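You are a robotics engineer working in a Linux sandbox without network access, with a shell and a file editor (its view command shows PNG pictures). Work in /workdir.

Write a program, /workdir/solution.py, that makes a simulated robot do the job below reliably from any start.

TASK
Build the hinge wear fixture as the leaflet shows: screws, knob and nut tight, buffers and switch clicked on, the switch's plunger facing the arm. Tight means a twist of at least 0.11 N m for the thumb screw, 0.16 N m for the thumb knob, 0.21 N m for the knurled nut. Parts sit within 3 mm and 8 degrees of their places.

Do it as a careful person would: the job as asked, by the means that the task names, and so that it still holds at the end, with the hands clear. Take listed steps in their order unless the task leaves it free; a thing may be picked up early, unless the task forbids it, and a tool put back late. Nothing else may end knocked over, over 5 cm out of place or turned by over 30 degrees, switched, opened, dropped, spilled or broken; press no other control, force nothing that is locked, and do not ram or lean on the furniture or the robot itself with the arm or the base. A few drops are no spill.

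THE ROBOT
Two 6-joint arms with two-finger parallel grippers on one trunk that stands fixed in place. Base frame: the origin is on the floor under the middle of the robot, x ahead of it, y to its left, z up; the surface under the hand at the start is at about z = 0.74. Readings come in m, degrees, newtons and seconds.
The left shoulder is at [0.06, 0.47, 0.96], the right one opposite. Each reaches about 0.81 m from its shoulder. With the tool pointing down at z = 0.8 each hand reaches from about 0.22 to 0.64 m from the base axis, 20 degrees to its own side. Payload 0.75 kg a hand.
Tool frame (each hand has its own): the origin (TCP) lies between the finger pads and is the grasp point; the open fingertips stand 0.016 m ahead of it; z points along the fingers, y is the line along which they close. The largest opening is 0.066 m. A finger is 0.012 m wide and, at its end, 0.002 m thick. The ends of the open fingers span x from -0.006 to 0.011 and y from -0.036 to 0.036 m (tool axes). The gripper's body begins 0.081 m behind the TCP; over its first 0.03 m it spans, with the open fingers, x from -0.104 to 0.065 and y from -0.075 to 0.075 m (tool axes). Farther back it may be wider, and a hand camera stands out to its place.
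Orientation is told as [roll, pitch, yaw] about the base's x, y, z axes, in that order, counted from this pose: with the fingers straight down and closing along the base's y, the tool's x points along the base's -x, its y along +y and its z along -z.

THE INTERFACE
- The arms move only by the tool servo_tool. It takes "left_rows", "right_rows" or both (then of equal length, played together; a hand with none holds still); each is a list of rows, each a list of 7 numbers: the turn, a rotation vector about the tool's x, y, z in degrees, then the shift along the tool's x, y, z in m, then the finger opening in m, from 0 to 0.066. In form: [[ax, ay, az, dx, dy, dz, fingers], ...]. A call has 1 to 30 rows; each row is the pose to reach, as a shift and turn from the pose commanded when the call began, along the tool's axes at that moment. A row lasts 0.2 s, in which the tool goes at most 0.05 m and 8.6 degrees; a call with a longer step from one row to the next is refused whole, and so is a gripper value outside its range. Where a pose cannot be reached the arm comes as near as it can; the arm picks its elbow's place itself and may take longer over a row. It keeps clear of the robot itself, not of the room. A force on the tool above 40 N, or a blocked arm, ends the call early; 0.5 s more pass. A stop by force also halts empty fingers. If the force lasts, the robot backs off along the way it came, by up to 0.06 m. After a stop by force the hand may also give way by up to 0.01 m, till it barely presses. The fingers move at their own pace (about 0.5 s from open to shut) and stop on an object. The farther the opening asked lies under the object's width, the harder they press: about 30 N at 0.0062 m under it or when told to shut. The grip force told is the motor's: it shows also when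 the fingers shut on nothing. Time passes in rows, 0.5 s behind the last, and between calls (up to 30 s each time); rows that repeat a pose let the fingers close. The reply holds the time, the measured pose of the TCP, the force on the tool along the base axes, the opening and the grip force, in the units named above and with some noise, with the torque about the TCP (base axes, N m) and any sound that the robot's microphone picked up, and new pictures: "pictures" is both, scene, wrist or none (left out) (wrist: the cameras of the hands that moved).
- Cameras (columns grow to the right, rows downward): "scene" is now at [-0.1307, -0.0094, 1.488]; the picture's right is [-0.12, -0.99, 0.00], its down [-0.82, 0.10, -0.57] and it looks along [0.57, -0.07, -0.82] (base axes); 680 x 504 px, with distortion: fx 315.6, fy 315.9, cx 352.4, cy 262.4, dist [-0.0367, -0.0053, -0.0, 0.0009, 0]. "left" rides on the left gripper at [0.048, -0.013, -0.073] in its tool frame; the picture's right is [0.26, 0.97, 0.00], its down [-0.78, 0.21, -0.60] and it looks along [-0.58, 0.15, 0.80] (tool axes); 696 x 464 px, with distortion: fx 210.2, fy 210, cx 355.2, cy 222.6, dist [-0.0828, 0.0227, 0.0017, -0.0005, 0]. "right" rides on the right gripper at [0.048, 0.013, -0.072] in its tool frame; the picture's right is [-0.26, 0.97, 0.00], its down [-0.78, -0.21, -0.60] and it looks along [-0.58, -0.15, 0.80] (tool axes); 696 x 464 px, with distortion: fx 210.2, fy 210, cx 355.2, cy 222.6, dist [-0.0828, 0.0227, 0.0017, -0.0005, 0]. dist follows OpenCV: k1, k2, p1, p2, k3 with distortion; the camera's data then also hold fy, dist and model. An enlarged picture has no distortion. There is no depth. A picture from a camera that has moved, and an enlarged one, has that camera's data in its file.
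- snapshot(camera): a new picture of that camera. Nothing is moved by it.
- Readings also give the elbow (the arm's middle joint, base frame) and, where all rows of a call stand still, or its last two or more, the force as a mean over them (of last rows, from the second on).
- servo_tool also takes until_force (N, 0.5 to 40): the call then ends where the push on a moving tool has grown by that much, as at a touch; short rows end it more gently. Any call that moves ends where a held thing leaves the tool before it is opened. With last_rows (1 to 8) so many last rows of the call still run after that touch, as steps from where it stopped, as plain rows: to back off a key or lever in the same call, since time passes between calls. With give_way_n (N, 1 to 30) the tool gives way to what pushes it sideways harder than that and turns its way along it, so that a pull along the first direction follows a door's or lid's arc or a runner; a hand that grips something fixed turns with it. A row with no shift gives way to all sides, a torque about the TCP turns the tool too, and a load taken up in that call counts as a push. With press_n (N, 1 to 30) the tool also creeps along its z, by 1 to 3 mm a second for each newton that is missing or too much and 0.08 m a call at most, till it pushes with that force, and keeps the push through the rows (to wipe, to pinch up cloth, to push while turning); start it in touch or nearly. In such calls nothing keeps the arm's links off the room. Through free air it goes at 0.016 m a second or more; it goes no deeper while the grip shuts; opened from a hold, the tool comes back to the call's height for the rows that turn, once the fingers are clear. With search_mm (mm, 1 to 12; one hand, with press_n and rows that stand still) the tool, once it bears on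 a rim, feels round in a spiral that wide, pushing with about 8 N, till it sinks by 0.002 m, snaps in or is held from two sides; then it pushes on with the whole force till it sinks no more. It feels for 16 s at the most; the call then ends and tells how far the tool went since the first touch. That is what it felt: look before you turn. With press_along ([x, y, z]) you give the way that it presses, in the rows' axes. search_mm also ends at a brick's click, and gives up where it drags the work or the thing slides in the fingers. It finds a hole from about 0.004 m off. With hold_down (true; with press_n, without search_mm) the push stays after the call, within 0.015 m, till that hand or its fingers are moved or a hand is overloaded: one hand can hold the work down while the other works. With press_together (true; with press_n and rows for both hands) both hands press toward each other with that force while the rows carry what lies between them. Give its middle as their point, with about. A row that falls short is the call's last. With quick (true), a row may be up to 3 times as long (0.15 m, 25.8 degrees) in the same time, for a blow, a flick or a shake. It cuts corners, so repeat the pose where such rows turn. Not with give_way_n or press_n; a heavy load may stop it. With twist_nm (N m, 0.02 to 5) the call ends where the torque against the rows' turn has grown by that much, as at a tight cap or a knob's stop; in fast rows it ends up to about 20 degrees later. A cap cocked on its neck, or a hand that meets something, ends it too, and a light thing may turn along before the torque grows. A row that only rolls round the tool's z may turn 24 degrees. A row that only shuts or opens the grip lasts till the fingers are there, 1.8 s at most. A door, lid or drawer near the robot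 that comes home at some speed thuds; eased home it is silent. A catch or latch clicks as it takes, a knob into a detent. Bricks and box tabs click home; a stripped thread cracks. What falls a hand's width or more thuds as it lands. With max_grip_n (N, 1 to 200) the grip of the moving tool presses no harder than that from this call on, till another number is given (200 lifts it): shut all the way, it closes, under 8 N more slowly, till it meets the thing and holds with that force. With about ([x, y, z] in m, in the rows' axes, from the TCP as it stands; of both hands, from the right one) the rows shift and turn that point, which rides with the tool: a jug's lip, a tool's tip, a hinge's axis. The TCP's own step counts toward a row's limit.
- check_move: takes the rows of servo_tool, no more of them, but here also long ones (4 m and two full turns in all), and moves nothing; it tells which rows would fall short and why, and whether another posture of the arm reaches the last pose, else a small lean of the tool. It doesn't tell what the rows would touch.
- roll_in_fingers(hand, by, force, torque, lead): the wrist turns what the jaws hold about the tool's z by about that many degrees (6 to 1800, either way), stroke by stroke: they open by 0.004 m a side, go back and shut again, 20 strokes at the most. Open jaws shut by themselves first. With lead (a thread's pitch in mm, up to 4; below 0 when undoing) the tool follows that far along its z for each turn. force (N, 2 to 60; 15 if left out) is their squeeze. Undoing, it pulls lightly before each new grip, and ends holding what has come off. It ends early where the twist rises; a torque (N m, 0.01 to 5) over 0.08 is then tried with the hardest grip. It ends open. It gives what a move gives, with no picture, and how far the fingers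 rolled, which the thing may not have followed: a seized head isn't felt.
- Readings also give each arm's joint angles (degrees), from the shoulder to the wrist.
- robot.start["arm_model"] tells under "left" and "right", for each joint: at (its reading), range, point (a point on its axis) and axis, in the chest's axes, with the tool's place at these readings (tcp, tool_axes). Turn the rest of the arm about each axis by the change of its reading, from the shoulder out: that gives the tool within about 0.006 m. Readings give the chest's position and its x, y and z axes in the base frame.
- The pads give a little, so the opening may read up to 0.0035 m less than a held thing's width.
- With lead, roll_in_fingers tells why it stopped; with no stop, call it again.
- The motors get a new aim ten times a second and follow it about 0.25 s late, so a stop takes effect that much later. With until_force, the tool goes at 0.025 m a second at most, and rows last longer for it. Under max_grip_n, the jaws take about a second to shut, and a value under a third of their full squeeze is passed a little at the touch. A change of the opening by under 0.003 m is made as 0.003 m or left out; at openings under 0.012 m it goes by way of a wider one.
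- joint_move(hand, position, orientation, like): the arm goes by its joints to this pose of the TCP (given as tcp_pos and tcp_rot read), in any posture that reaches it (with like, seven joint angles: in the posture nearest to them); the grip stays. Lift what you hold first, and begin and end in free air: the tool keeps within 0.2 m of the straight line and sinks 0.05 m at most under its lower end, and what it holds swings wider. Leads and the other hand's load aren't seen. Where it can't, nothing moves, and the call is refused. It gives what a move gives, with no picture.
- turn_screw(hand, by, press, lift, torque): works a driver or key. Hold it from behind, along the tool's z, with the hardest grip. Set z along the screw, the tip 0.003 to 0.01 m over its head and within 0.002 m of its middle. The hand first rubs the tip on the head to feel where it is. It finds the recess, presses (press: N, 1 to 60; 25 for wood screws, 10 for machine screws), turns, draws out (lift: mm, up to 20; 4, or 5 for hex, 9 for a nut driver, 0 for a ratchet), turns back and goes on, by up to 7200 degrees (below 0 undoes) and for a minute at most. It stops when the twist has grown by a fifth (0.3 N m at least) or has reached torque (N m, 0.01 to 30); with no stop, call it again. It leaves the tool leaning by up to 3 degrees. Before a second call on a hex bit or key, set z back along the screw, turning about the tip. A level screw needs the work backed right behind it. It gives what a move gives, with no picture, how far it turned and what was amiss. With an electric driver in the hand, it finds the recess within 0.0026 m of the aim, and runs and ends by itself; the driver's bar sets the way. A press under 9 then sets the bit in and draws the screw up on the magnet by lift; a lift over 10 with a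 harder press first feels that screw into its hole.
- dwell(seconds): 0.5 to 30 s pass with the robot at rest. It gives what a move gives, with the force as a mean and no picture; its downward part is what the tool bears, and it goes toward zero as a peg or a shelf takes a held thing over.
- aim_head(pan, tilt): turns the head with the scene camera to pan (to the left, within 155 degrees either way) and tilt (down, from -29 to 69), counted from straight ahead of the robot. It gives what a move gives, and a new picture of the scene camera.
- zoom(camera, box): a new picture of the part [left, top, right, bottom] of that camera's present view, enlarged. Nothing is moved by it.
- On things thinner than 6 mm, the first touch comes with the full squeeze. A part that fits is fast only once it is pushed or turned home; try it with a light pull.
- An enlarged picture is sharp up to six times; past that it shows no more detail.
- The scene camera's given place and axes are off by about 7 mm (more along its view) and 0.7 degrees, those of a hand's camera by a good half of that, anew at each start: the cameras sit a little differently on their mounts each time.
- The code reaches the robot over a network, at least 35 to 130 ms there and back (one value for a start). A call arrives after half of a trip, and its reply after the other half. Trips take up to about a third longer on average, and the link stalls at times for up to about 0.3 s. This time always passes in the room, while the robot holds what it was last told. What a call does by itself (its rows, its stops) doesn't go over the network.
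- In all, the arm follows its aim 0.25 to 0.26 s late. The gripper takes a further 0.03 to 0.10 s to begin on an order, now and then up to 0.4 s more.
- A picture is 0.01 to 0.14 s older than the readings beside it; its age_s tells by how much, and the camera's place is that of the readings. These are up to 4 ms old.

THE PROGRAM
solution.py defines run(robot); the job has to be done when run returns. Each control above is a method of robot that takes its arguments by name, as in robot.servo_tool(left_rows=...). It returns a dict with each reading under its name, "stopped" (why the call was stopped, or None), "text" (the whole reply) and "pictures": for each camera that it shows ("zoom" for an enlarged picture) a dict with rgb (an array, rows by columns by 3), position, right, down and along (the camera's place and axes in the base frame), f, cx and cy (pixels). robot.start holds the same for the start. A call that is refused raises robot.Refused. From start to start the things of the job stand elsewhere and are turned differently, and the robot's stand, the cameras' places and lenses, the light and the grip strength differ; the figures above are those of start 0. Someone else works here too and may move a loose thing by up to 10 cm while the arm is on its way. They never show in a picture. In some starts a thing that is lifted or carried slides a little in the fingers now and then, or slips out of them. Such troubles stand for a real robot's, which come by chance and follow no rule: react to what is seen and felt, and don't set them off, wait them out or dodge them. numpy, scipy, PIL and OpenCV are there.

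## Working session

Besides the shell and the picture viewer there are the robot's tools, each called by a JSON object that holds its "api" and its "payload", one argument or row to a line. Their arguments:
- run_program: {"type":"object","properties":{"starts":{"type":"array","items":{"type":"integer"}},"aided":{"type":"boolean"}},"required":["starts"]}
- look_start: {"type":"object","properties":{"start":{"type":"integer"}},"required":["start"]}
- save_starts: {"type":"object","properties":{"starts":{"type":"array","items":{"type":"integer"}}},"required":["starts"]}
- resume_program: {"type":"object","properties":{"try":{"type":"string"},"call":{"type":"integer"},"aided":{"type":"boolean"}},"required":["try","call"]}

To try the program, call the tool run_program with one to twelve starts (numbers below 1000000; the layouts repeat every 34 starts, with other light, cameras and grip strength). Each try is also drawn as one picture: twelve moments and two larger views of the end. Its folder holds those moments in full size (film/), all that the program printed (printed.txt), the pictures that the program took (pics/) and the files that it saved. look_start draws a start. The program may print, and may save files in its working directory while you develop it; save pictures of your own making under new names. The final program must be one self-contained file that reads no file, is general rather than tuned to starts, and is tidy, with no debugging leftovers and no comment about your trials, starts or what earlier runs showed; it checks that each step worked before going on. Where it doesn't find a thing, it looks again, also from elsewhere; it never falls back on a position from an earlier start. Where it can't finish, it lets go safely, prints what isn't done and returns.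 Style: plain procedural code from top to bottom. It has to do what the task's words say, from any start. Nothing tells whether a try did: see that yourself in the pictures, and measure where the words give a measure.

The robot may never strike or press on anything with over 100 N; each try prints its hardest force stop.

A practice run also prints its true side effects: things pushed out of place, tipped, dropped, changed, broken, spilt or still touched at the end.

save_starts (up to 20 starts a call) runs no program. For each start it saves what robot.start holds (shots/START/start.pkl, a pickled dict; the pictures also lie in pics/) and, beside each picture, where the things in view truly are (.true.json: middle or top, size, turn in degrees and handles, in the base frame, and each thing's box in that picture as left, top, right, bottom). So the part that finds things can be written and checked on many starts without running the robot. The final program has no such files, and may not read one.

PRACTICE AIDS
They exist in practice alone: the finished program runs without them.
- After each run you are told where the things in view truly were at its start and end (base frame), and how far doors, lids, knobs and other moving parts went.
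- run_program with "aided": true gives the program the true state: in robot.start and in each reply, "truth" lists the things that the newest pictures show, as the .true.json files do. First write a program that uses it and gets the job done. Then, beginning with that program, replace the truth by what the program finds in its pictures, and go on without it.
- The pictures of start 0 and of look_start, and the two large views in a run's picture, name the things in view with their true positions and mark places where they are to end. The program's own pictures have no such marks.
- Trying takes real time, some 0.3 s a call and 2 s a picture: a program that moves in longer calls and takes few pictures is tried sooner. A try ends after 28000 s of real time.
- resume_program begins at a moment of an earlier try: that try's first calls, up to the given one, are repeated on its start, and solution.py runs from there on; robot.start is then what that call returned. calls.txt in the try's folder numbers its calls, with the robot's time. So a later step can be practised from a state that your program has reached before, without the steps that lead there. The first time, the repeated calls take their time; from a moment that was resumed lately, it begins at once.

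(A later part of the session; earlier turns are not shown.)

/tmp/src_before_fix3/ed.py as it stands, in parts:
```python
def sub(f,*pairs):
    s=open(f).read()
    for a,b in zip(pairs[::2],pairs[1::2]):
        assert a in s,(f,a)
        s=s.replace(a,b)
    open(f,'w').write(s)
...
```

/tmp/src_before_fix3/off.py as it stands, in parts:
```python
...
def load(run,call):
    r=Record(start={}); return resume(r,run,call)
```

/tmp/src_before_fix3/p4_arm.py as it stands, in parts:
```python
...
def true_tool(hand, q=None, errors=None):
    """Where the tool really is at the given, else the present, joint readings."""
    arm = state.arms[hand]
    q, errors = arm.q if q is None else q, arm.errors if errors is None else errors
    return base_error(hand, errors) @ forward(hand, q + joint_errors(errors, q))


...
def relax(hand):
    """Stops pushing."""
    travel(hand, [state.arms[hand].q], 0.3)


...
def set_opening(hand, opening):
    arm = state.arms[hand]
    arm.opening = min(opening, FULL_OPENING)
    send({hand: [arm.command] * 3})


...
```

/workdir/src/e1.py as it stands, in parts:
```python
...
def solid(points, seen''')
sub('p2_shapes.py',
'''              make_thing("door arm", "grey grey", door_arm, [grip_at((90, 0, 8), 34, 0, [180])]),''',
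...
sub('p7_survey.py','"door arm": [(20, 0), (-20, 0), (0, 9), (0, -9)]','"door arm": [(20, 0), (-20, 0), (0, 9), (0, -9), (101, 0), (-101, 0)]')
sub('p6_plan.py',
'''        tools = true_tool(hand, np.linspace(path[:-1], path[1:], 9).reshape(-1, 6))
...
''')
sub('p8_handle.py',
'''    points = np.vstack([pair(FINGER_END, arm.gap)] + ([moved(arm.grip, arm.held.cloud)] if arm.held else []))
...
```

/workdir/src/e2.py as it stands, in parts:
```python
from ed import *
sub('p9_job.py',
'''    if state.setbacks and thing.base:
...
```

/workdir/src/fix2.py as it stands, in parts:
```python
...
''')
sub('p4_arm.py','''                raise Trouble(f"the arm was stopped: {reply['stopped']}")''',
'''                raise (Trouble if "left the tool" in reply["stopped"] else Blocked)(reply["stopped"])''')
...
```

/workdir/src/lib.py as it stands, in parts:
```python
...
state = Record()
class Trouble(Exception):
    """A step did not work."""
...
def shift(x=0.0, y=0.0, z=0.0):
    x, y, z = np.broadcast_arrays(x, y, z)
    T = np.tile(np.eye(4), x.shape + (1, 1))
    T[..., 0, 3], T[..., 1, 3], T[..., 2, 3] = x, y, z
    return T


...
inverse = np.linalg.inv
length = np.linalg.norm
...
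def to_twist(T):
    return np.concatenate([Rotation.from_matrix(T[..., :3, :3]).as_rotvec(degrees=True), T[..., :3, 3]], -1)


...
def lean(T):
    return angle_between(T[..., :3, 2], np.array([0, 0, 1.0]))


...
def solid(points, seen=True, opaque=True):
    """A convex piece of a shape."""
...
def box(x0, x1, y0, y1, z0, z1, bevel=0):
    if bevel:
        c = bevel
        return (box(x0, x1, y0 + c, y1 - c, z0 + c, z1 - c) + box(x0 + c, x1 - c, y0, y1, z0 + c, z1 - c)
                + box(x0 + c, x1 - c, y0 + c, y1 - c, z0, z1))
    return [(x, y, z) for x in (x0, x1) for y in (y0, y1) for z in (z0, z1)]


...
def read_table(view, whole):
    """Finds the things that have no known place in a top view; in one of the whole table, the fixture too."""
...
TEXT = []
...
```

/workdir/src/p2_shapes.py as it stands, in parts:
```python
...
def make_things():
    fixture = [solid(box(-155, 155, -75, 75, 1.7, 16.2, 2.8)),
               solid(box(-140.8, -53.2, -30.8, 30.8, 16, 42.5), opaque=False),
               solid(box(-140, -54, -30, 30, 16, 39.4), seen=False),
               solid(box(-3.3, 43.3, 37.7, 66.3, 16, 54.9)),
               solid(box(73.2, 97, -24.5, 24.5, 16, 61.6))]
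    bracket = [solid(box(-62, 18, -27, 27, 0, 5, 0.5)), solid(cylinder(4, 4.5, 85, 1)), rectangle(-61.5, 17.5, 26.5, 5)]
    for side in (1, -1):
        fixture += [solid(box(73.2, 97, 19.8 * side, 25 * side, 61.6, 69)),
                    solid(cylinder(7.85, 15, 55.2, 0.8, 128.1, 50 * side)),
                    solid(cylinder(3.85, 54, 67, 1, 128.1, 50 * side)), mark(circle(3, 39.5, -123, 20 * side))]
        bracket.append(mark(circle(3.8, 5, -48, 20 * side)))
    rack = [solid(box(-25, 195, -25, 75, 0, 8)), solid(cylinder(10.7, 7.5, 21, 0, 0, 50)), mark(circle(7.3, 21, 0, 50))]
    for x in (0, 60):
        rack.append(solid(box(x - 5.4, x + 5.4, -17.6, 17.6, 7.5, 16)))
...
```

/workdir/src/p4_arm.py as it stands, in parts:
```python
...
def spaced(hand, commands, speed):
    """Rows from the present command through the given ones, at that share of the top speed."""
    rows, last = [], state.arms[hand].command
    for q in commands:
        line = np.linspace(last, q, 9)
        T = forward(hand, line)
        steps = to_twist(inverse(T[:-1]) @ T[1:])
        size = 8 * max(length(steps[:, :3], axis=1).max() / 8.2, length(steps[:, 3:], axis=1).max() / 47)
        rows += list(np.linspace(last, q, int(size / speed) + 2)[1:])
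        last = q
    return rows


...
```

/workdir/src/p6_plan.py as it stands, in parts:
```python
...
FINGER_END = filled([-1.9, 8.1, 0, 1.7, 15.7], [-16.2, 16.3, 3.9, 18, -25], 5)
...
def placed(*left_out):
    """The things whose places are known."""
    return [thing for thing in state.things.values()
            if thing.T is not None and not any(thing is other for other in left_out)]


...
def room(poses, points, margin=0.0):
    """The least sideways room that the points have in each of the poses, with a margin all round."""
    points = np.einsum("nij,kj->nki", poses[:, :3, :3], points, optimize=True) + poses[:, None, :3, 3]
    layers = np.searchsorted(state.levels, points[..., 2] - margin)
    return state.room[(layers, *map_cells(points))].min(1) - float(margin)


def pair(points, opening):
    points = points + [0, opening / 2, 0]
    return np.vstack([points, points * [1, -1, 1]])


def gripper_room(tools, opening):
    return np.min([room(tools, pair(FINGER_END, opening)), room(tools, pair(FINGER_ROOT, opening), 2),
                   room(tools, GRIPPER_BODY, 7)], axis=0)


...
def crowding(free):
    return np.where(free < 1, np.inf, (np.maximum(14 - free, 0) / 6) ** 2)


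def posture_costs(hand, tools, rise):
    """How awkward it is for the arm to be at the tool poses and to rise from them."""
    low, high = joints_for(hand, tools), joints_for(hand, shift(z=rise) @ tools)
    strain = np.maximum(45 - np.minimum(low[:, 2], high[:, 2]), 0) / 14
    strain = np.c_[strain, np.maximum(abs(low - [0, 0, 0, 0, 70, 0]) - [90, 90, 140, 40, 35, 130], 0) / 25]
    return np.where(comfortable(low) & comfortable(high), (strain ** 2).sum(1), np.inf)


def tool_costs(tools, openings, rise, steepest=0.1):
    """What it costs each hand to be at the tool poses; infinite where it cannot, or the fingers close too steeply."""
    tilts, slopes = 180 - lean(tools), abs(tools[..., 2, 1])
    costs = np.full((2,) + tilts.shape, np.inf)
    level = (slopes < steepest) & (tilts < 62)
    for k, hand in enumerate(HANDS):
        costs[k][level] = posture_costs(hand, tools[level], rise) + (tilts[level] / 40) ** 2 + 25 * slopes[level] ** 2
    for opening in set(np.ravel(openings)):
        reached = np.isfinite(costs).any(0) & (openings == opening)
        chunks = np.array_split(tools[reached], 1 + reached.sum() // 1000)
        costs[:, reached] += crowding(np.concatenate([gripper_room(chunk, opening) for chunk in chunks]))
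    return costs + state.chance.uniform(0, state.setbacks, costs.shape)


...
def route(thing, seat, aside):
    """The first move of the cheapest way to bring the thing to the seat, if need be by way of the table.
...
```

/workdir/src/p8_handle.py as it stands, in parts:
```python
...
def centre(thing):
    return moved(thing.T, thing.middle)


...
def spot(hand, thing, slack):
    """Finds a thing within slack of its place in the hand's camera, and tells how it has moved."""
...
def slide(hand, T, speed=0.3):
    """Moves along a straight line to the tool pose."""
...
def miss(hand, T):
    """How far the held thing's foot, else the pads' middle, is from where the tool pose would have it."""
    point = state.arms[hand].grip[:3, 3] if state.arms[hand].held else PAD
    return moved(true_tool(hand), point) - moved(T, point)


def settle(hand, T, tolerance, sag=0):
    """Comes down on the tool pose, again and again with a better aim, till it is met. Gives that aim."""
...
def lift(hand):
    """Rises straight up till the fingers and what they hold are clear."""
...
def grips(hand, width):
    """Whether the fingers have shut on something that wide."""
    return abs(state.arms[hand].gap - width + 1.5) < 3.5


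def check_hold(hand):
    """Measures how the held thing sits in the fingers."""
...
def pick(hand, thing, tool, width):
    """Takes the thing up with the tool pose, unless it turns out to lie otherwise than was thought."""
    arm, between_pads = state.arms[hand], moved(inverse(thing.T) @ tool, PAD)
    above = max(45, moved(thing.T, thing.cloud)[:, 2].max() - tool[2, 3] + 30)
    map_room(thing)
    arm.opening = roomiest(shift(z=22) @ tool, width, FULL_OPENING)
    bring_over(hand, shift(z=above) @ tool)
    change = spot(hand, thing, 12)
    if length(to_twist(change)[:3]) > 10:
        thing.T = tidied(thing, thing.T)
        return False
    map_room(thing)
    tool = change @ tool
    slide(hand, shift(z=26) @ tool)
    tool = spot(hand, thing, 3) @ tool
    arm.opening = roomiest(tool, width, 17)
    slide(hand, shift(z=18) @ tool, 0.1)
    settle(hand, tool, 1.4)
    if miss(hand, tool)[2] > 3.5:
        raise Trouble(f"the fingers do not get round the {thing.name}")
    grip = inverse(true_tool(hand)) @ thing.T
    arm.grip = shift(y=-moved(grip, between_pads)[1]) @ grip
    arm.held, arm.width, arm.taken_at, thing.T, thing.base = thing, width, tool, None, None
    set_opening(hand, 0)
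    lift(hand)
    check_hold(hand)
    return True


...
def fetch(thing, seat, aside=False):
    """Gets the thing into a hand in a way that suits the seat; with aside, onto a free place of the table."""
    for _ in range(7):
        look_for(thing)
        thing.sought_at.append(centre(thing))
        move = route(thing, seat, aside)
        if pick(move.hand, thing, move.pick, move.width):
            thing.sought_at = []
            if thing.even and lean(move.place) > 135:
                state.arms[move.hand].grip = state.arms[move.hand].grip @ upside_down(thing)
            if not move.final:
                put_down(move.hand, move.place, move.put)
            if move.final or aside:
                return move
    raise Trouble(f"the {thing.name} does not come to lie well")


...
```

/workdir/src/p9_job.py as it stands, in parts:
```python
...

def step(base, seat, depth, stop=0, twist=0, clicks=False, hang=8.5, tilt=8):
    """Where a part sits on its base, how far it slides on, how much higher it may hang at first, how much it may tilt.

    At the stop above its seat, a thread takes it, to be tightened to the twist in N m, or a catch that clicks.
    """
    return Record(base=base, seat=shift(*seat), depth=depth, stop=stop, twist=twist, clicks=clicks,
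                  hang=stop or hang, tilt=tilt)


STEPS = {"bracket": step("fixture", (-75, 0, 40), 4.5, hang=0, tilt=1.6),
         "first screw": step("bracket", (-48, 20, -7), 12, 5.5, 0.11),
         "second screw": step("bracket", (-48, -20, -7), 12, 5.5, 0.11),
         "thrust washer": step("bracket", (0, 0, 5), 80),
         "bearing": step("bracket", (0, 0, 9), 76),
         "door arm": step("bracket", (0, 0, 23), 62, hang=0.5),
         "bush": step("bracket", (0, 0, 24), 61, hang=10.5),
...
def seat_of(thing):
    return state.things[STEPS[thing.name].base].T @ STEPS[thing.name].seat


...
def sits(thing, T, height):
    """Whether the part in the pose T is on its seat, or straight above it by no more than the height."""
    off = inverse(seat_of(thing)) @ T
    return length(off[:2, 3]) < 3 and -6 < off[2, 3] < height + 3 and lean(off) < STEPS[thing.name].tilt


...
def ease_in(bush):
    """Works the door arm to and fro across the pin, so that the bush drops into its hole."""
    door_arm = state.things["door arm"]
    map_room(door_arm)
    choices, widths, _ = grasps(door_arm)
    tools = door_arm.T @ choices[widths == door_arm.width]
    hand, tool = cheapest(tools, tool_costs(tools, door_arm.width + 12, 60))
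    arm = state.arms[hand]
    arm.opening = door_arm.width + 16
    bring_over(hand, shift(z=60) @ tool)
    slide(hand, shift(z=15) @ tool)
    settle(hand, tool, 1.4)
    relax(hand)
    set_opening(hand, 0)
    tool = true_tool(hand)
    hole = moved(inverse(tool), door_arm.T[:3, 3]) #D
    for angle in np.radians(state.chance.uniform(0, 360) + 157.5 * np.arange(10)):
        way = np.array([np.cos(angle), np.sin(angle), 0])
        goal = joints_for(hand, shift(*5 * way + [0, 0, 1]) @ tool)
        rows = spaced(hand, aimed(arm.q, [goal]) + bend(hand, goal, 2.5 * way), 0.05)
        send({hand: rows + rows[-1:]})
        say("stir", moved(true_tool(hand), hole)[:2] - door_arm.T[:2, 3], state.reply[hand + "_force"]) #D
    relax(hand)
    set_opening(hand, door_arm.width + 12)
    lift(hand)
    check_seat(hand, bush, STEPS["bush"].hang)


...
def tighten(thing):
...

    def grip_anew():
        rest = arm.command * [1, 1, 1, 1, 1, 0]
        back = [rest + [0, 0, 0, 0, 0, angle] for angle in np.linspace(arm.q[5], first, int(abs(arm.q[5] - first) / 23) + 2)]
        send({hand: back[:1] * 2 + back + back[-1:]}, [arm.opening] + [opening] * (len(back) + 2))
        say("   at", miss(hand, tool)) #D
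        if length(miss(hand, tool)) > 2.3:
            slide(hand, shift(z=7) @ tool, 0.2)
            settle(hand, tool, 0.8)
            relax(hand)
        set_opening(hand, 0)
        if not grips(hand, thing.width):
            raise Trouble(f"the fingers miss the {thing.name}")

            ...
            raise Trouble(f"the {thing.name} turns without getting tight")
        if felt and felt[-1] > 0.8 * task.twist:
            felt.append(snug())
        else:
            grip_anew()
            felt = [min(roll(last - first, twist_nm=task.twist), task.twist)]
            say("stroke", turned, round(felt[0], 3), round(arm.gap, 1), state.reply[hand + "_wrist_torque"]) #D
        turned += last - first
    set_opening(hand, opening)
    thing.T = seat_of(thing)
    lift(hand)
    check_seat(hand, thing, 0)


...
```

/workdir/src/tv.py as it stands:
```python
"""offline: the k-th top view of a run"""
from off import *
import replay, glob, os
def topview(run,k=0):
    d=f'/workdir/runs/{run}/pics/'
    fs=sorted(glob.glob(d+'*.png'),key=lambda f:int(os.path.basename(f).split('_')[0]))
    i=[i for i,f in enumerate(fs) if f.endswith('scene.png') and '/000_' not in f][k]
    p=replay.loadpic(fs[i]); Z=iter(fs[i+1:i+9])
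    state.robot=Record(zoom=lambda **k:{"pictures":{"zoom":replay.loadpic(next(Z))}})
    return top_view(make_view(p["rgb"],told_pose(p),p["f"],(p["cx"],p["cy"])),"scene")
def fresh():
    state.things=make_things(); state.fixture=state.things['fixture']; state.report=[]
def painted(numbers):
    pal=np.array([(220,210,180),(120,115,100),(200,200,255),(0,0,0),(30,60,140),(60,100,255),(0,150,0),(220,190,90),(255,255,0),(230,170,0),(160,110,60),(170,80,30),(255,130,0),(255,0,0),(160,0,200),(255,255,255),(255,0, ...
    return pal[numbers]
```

View /tmp/m.png

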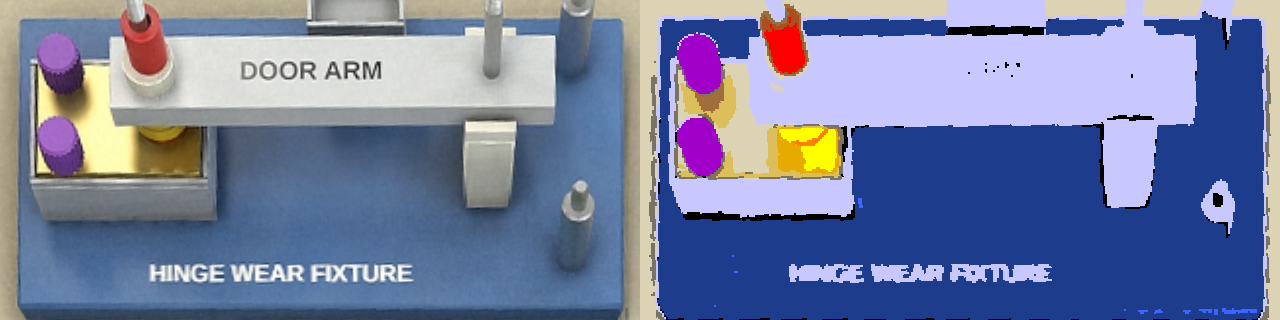

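```bash
cd /workdir/src; cat > e3.py <<'E'
from ed import *
sub('p2_shapes.py',
'''               solid(box(73.2, 97, -24.5, 24.5, 16, 61.6))]
''','''               solid(box(73.2, 97, -24.5, 24.5, 16, 61.6)),
               solid(box(-85, 46, -60.5, -52, 16, 16.2), seen=False, opaque=False)]  # the lettering
''')
sub('p4_arm.py','''        rows += list(np.linspace(last, q, int(size / speed) + 2)[1:])
''','''        when_stretched = np.interp(min(last[2], q[2]), (42, 60), (0.3, 0.8))
        rows += list(np.linspace(last, q, int(size / min(speed, when_stretched)) + 2)[1:])
''')
sub('p6_plan.py','''        costs[:, reached] += crowding(np.concatenate([gripper_room(chunk, opening) for chunk in chunks]))
''','''        costs[:, reached] += np.concatenate([crowding(gripper_room(chunk, opening)) + 4 * grazes(chunk, opening)
                                             for chunk in chunks])
''','''def posture_costs(hand''','''def grazes(tools, opening):
    """Whether the fingertips, on shutting a little, pass closely over anything but the table."""
    return (tools[:, 2, 3] > 24) & (room(shift(z=-3.5) @ tools, pair(FINGER_END, opening - 8)) < 1)


def posture_costs(hand''')
sub('p8_handle.py','''    change = spot(hand, thing, 12)
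    if length(to_twist(change)[:3]) > 10:
''','''    thing.sought_at.append(centre(thing))
    change = spot(hand, thing, 12)
    if length(to_twist(change)[:3]) > 10:
        thing.sought_at.pop()
''','''        thing.sought_at.append(centre(thing))
        move = route''','''        move = route''',
'''    if miss(hand, tool)[2] > 3.5:
        raise Trouble(f"the fingers do not get round the {thing.name}")
''','''    if miss(hand, tool)[2] > 9:
        raise Trouble(f"the fingers do not get round the {thing.name}")
    if miss(hand, tool)[2] > 3.5:
        relax(hand)
''','''    set_opening(hand, 0)
    lift(hand)
    check_hold(hand)
''','''    set_opening(hand, 0)
    if grips(hand, width):
        lift(hand)
    check_hold(hand)
''')
sub('p9_job.py','hang=0, tilt=1.6','hang=0, tilt=1.3',
'clicks=False, hang=8.5, tilt=8):','clicks=False, hang=8.5, tilt=8, play=3):',
'''    """Where a part sits on its base, how far it slides on, how much higher it may hang at first, how much it may tilt.

    At the stop above its seat, a thread takes it, to be tightened to the twist in N m, or a catch that clicks.
''','''    """Where a part sits on its base, and how far it slides on.

    At the stop above its seat, a thread takes it, to be tightened to the twist in N m, or a catch that clicks.
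    When it is let go, it may still hang higher, tilt and lie aside by its play.
''','hang=stop or hang, tilt=tilt)','hang=stop or hang, tilt=tilt, play=play)',
'62, hang=0.5)','62, hang=0.5, play=4.5)',
'''    off = inverse(seat_of(thing)) @ T
    return length(off[:2, 3]) < 3 and -6 < off[2, 3] < height + 3 and lean(off) < STEPS[thing.name].tilt
''','''    off, task = inverse(seat_of(thing)) @ T, STEPS[thing.name]
    return length(off[:2, 3]) < task.play and -6 < off[2, 3] < height + 3 and lean(off) < task.tilt
''',
'''            slide(hand, shift(z=7) @ tool, 0.2)
            settle(hand, tool, 0.8)''','''            slide(hand, shift(z=14) @ tool, 0.2)
            settle(hand, tool, 0.8)''',
'''        grip_anew()
        twists = [0]
''','''        set_opening(hand, opening)
        slide(hand, shift(z=15) @ true_tool(hand), 0.2)
        grip_anew()
        twists = [0]
''')
E
python e3.py && python build.py x12.py && cat > t.py <<'E'
from tv import *
th=load('039_start35',570); t=th['thrust washer']
for s in range(3):
    state.setbacks=s; m=route(t,seat_of(t),False); print(TEXT[-1], (inverse(th['rack'].T)@m.pick)[:3,1])
th=load('039_start35',853)
v=topview('039_start35',5)
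for t in placed(state.fixture): t.T=t.T if t.base else None
read_table(v,True)
print(dict(state.report)['top washer'][:3],dict(state.report)['fixture'][:3],centre(th['top washer']))
E
python t.py; python dry.py 0 1 2 3 4 7 8 12 14 18 2>&1 | grep -v from | cut -c1-330
```

```text
[570|1s] route thrust washer left final tilt 0.0 0.0 grip [0. 0. 7.] costs [0.   5.71 0.  ] [-1.   -0.05 -0.  ]
[570|1s] route thrust washer left final tilt 0.0 0.0 grip [0. 0. 7.] costs [0.12 5.73 0.  ] [-0.74  0.67 -0.  ]
[570|2s] route thrust washer left final tilt 0.0 0.0 grip [0. 0. 7.] costs [0.14 5.85 0.  ] [-0.89  0.45 -0.  ]
[[ 1.84  0.71  0.62  0.  ]
 [ 1.38  0.75  0.68 90.  ]
 [ 1.36  0.76  0.76 27.7 ]] [[1.51 0.72 0.79 0.  ]
 [1.01 0.56 0.45 0.  ]
 [0.84 0.46 0.38 0.  ]] [408.25 411.27  10.  ]
    door arm left [517.5 286.39 0. ] 20 20 [1.35 0.25 7.67] | pull right 0 -90.0 | pull left 0 -90.0 | bracket left [658. 360. 0.] 30 30 [0.56 0.56 6.38] | thrust washer left final 0 0 [0.26 4.71 0. ] 15
    door arm left [725. 420. 0.] 0 0 [0.02 0.01 7.4 ] | sleeve left [480. 260. 0.] 0 0 [0. 0. 7.73] | knob left [560. 280. 0.] 0 0 [0.01 0. 6.67] | nut right [ 500. -160. 0.] 20 20 [0.69 0.25 6.78] | silver disc right [ 380. -180. 0.] 0 0 [0. 0. 6.25] | switch right [ 560. -195. 0.] 15 15 [ 0.22 0.14 14.51] | pull right 30 75.0 
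    door arm left [602.5 426.39 0. ] 10 10 [0.23 0.06 7.66] | first screw left [400. 506. 9.5] 10 10 [ 0.19 0.07 12.19] | knob left [500. 440. 0.] 10 10 [0.06 0.06 7.58] | gold disc right [ 380. -180. 0.] 0 0 [0. 0. 6.17] | pull right 20 90.0 | pull left 10 -60.0 | second screw left [400. 506. 9.5] 10 10 [ 0.1 0.07 11.06] | thru
    door arm left [525. 480. 0.] 10 10 [0.21 0.06 8.93] | first buffer right [ 380. -300. 0.] 0 0 [0. 0. 7.14] | pull right 0 -90.0 | pull left 10 -90.0 | thrust washer left final 0 0 [0.25 4.72 0. ] 14
    door arm left [597.5 406.39 0. ] 10 10 [ 0.1 0.06 11.24] | nut left [540. 260. 0.] 15 15 [0.14 0.14 7.5 ] | gold disc right [ 360. -140. 0.] 0 0 [0. 0. 9.63] | switch left [637.5 344.33 0. ] 10 10 [0.06 0.06 7.54] | pull left 0 -90.0 | pull right 30 90.0 | bracket left [558. 140. 0.] 30 30 [0.59 0.56 6.67] | second screw lef
    door arm left [693.61 477.5 0. ] 0 0 [ 0. 0. 11.69] | black disc right [ 380. -160. 0.] 0 0 [0. 0. 8.11] | gold disc left [340. 260. 0.] 10 10 [0.07 0.06 7.17] | pull left 0 -90.0 | pull right 30 75.0 | second screw left [553. 327.88 9.5 ] 40 50 [ 5. 2.04 14.15] | second screw left final 30 60 [0.56 4.77 0. ] | thrust washer
    door arm right [ 462.5 -373.61 0. ] 30 30 [1.7 0.56 8.42] | bearing left [ 360. -140. 0.] 30 30 [0.56 0.56 7.99] | switch right [ 480. -265. 0.] 0 0 [ 0. 0. 11.4] | pull left 10 -90.0 | pull right 30 60.0 | second screw left final 30 60 [0.56 4.77 0. ] | thrust washer left final 10 10 [0.11 6.36 0. ] | top washer left final 
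    door arm right [ 360. -135. 0.] 10 10 [0.06 0.09 8.83] | pull left 0 -90.0 | pull right 30 90.0 | first screw left [386. 520. 9.5] 15 0 [ 1.82 0. 11.16] | second screw left final 30 60 [1.92 4.92 0. ] | thrust washer left final 10 10 [0.06 5.95 0. ] | second buffer right [ 360. -140. 0.] 0 0 [0. 0. 9.18] 16
    door arm right [ 446.39 -157.5 0. ] 10 10 [2.06 0.06 9.23] | second buffer left [520. 280. 0.] 0 0 [0. 0. 7.85] | switch left [480. 345. 0.] 20 20 [0.25 0.25 7.52] | pull left 0 -90.0 | pull right 20 90.0 | second screw left [446. 280. 9.5] 0 0 [ 0. 0. 14.21] | second screw left final 30 60 [0.56 4.92 0. ] | thrust washer le
    door arm left [582.5 306.39 0. ] 0 0 [0. 0. 7.85] | nut right [ 420. -160. 0.] 0 0 [0. 0. 6.42] | switch left [580. 445. 0.] 40 40 [1.11 1. 9.7 ] | pull right 20 90.0 | pull left 0 -90.0 | second screw left [466. 520. 9.5] 0 0 [ 4. 0. 11.01] | thrust washer left final 0 0 [0.27 4.71 0. ] 16
```

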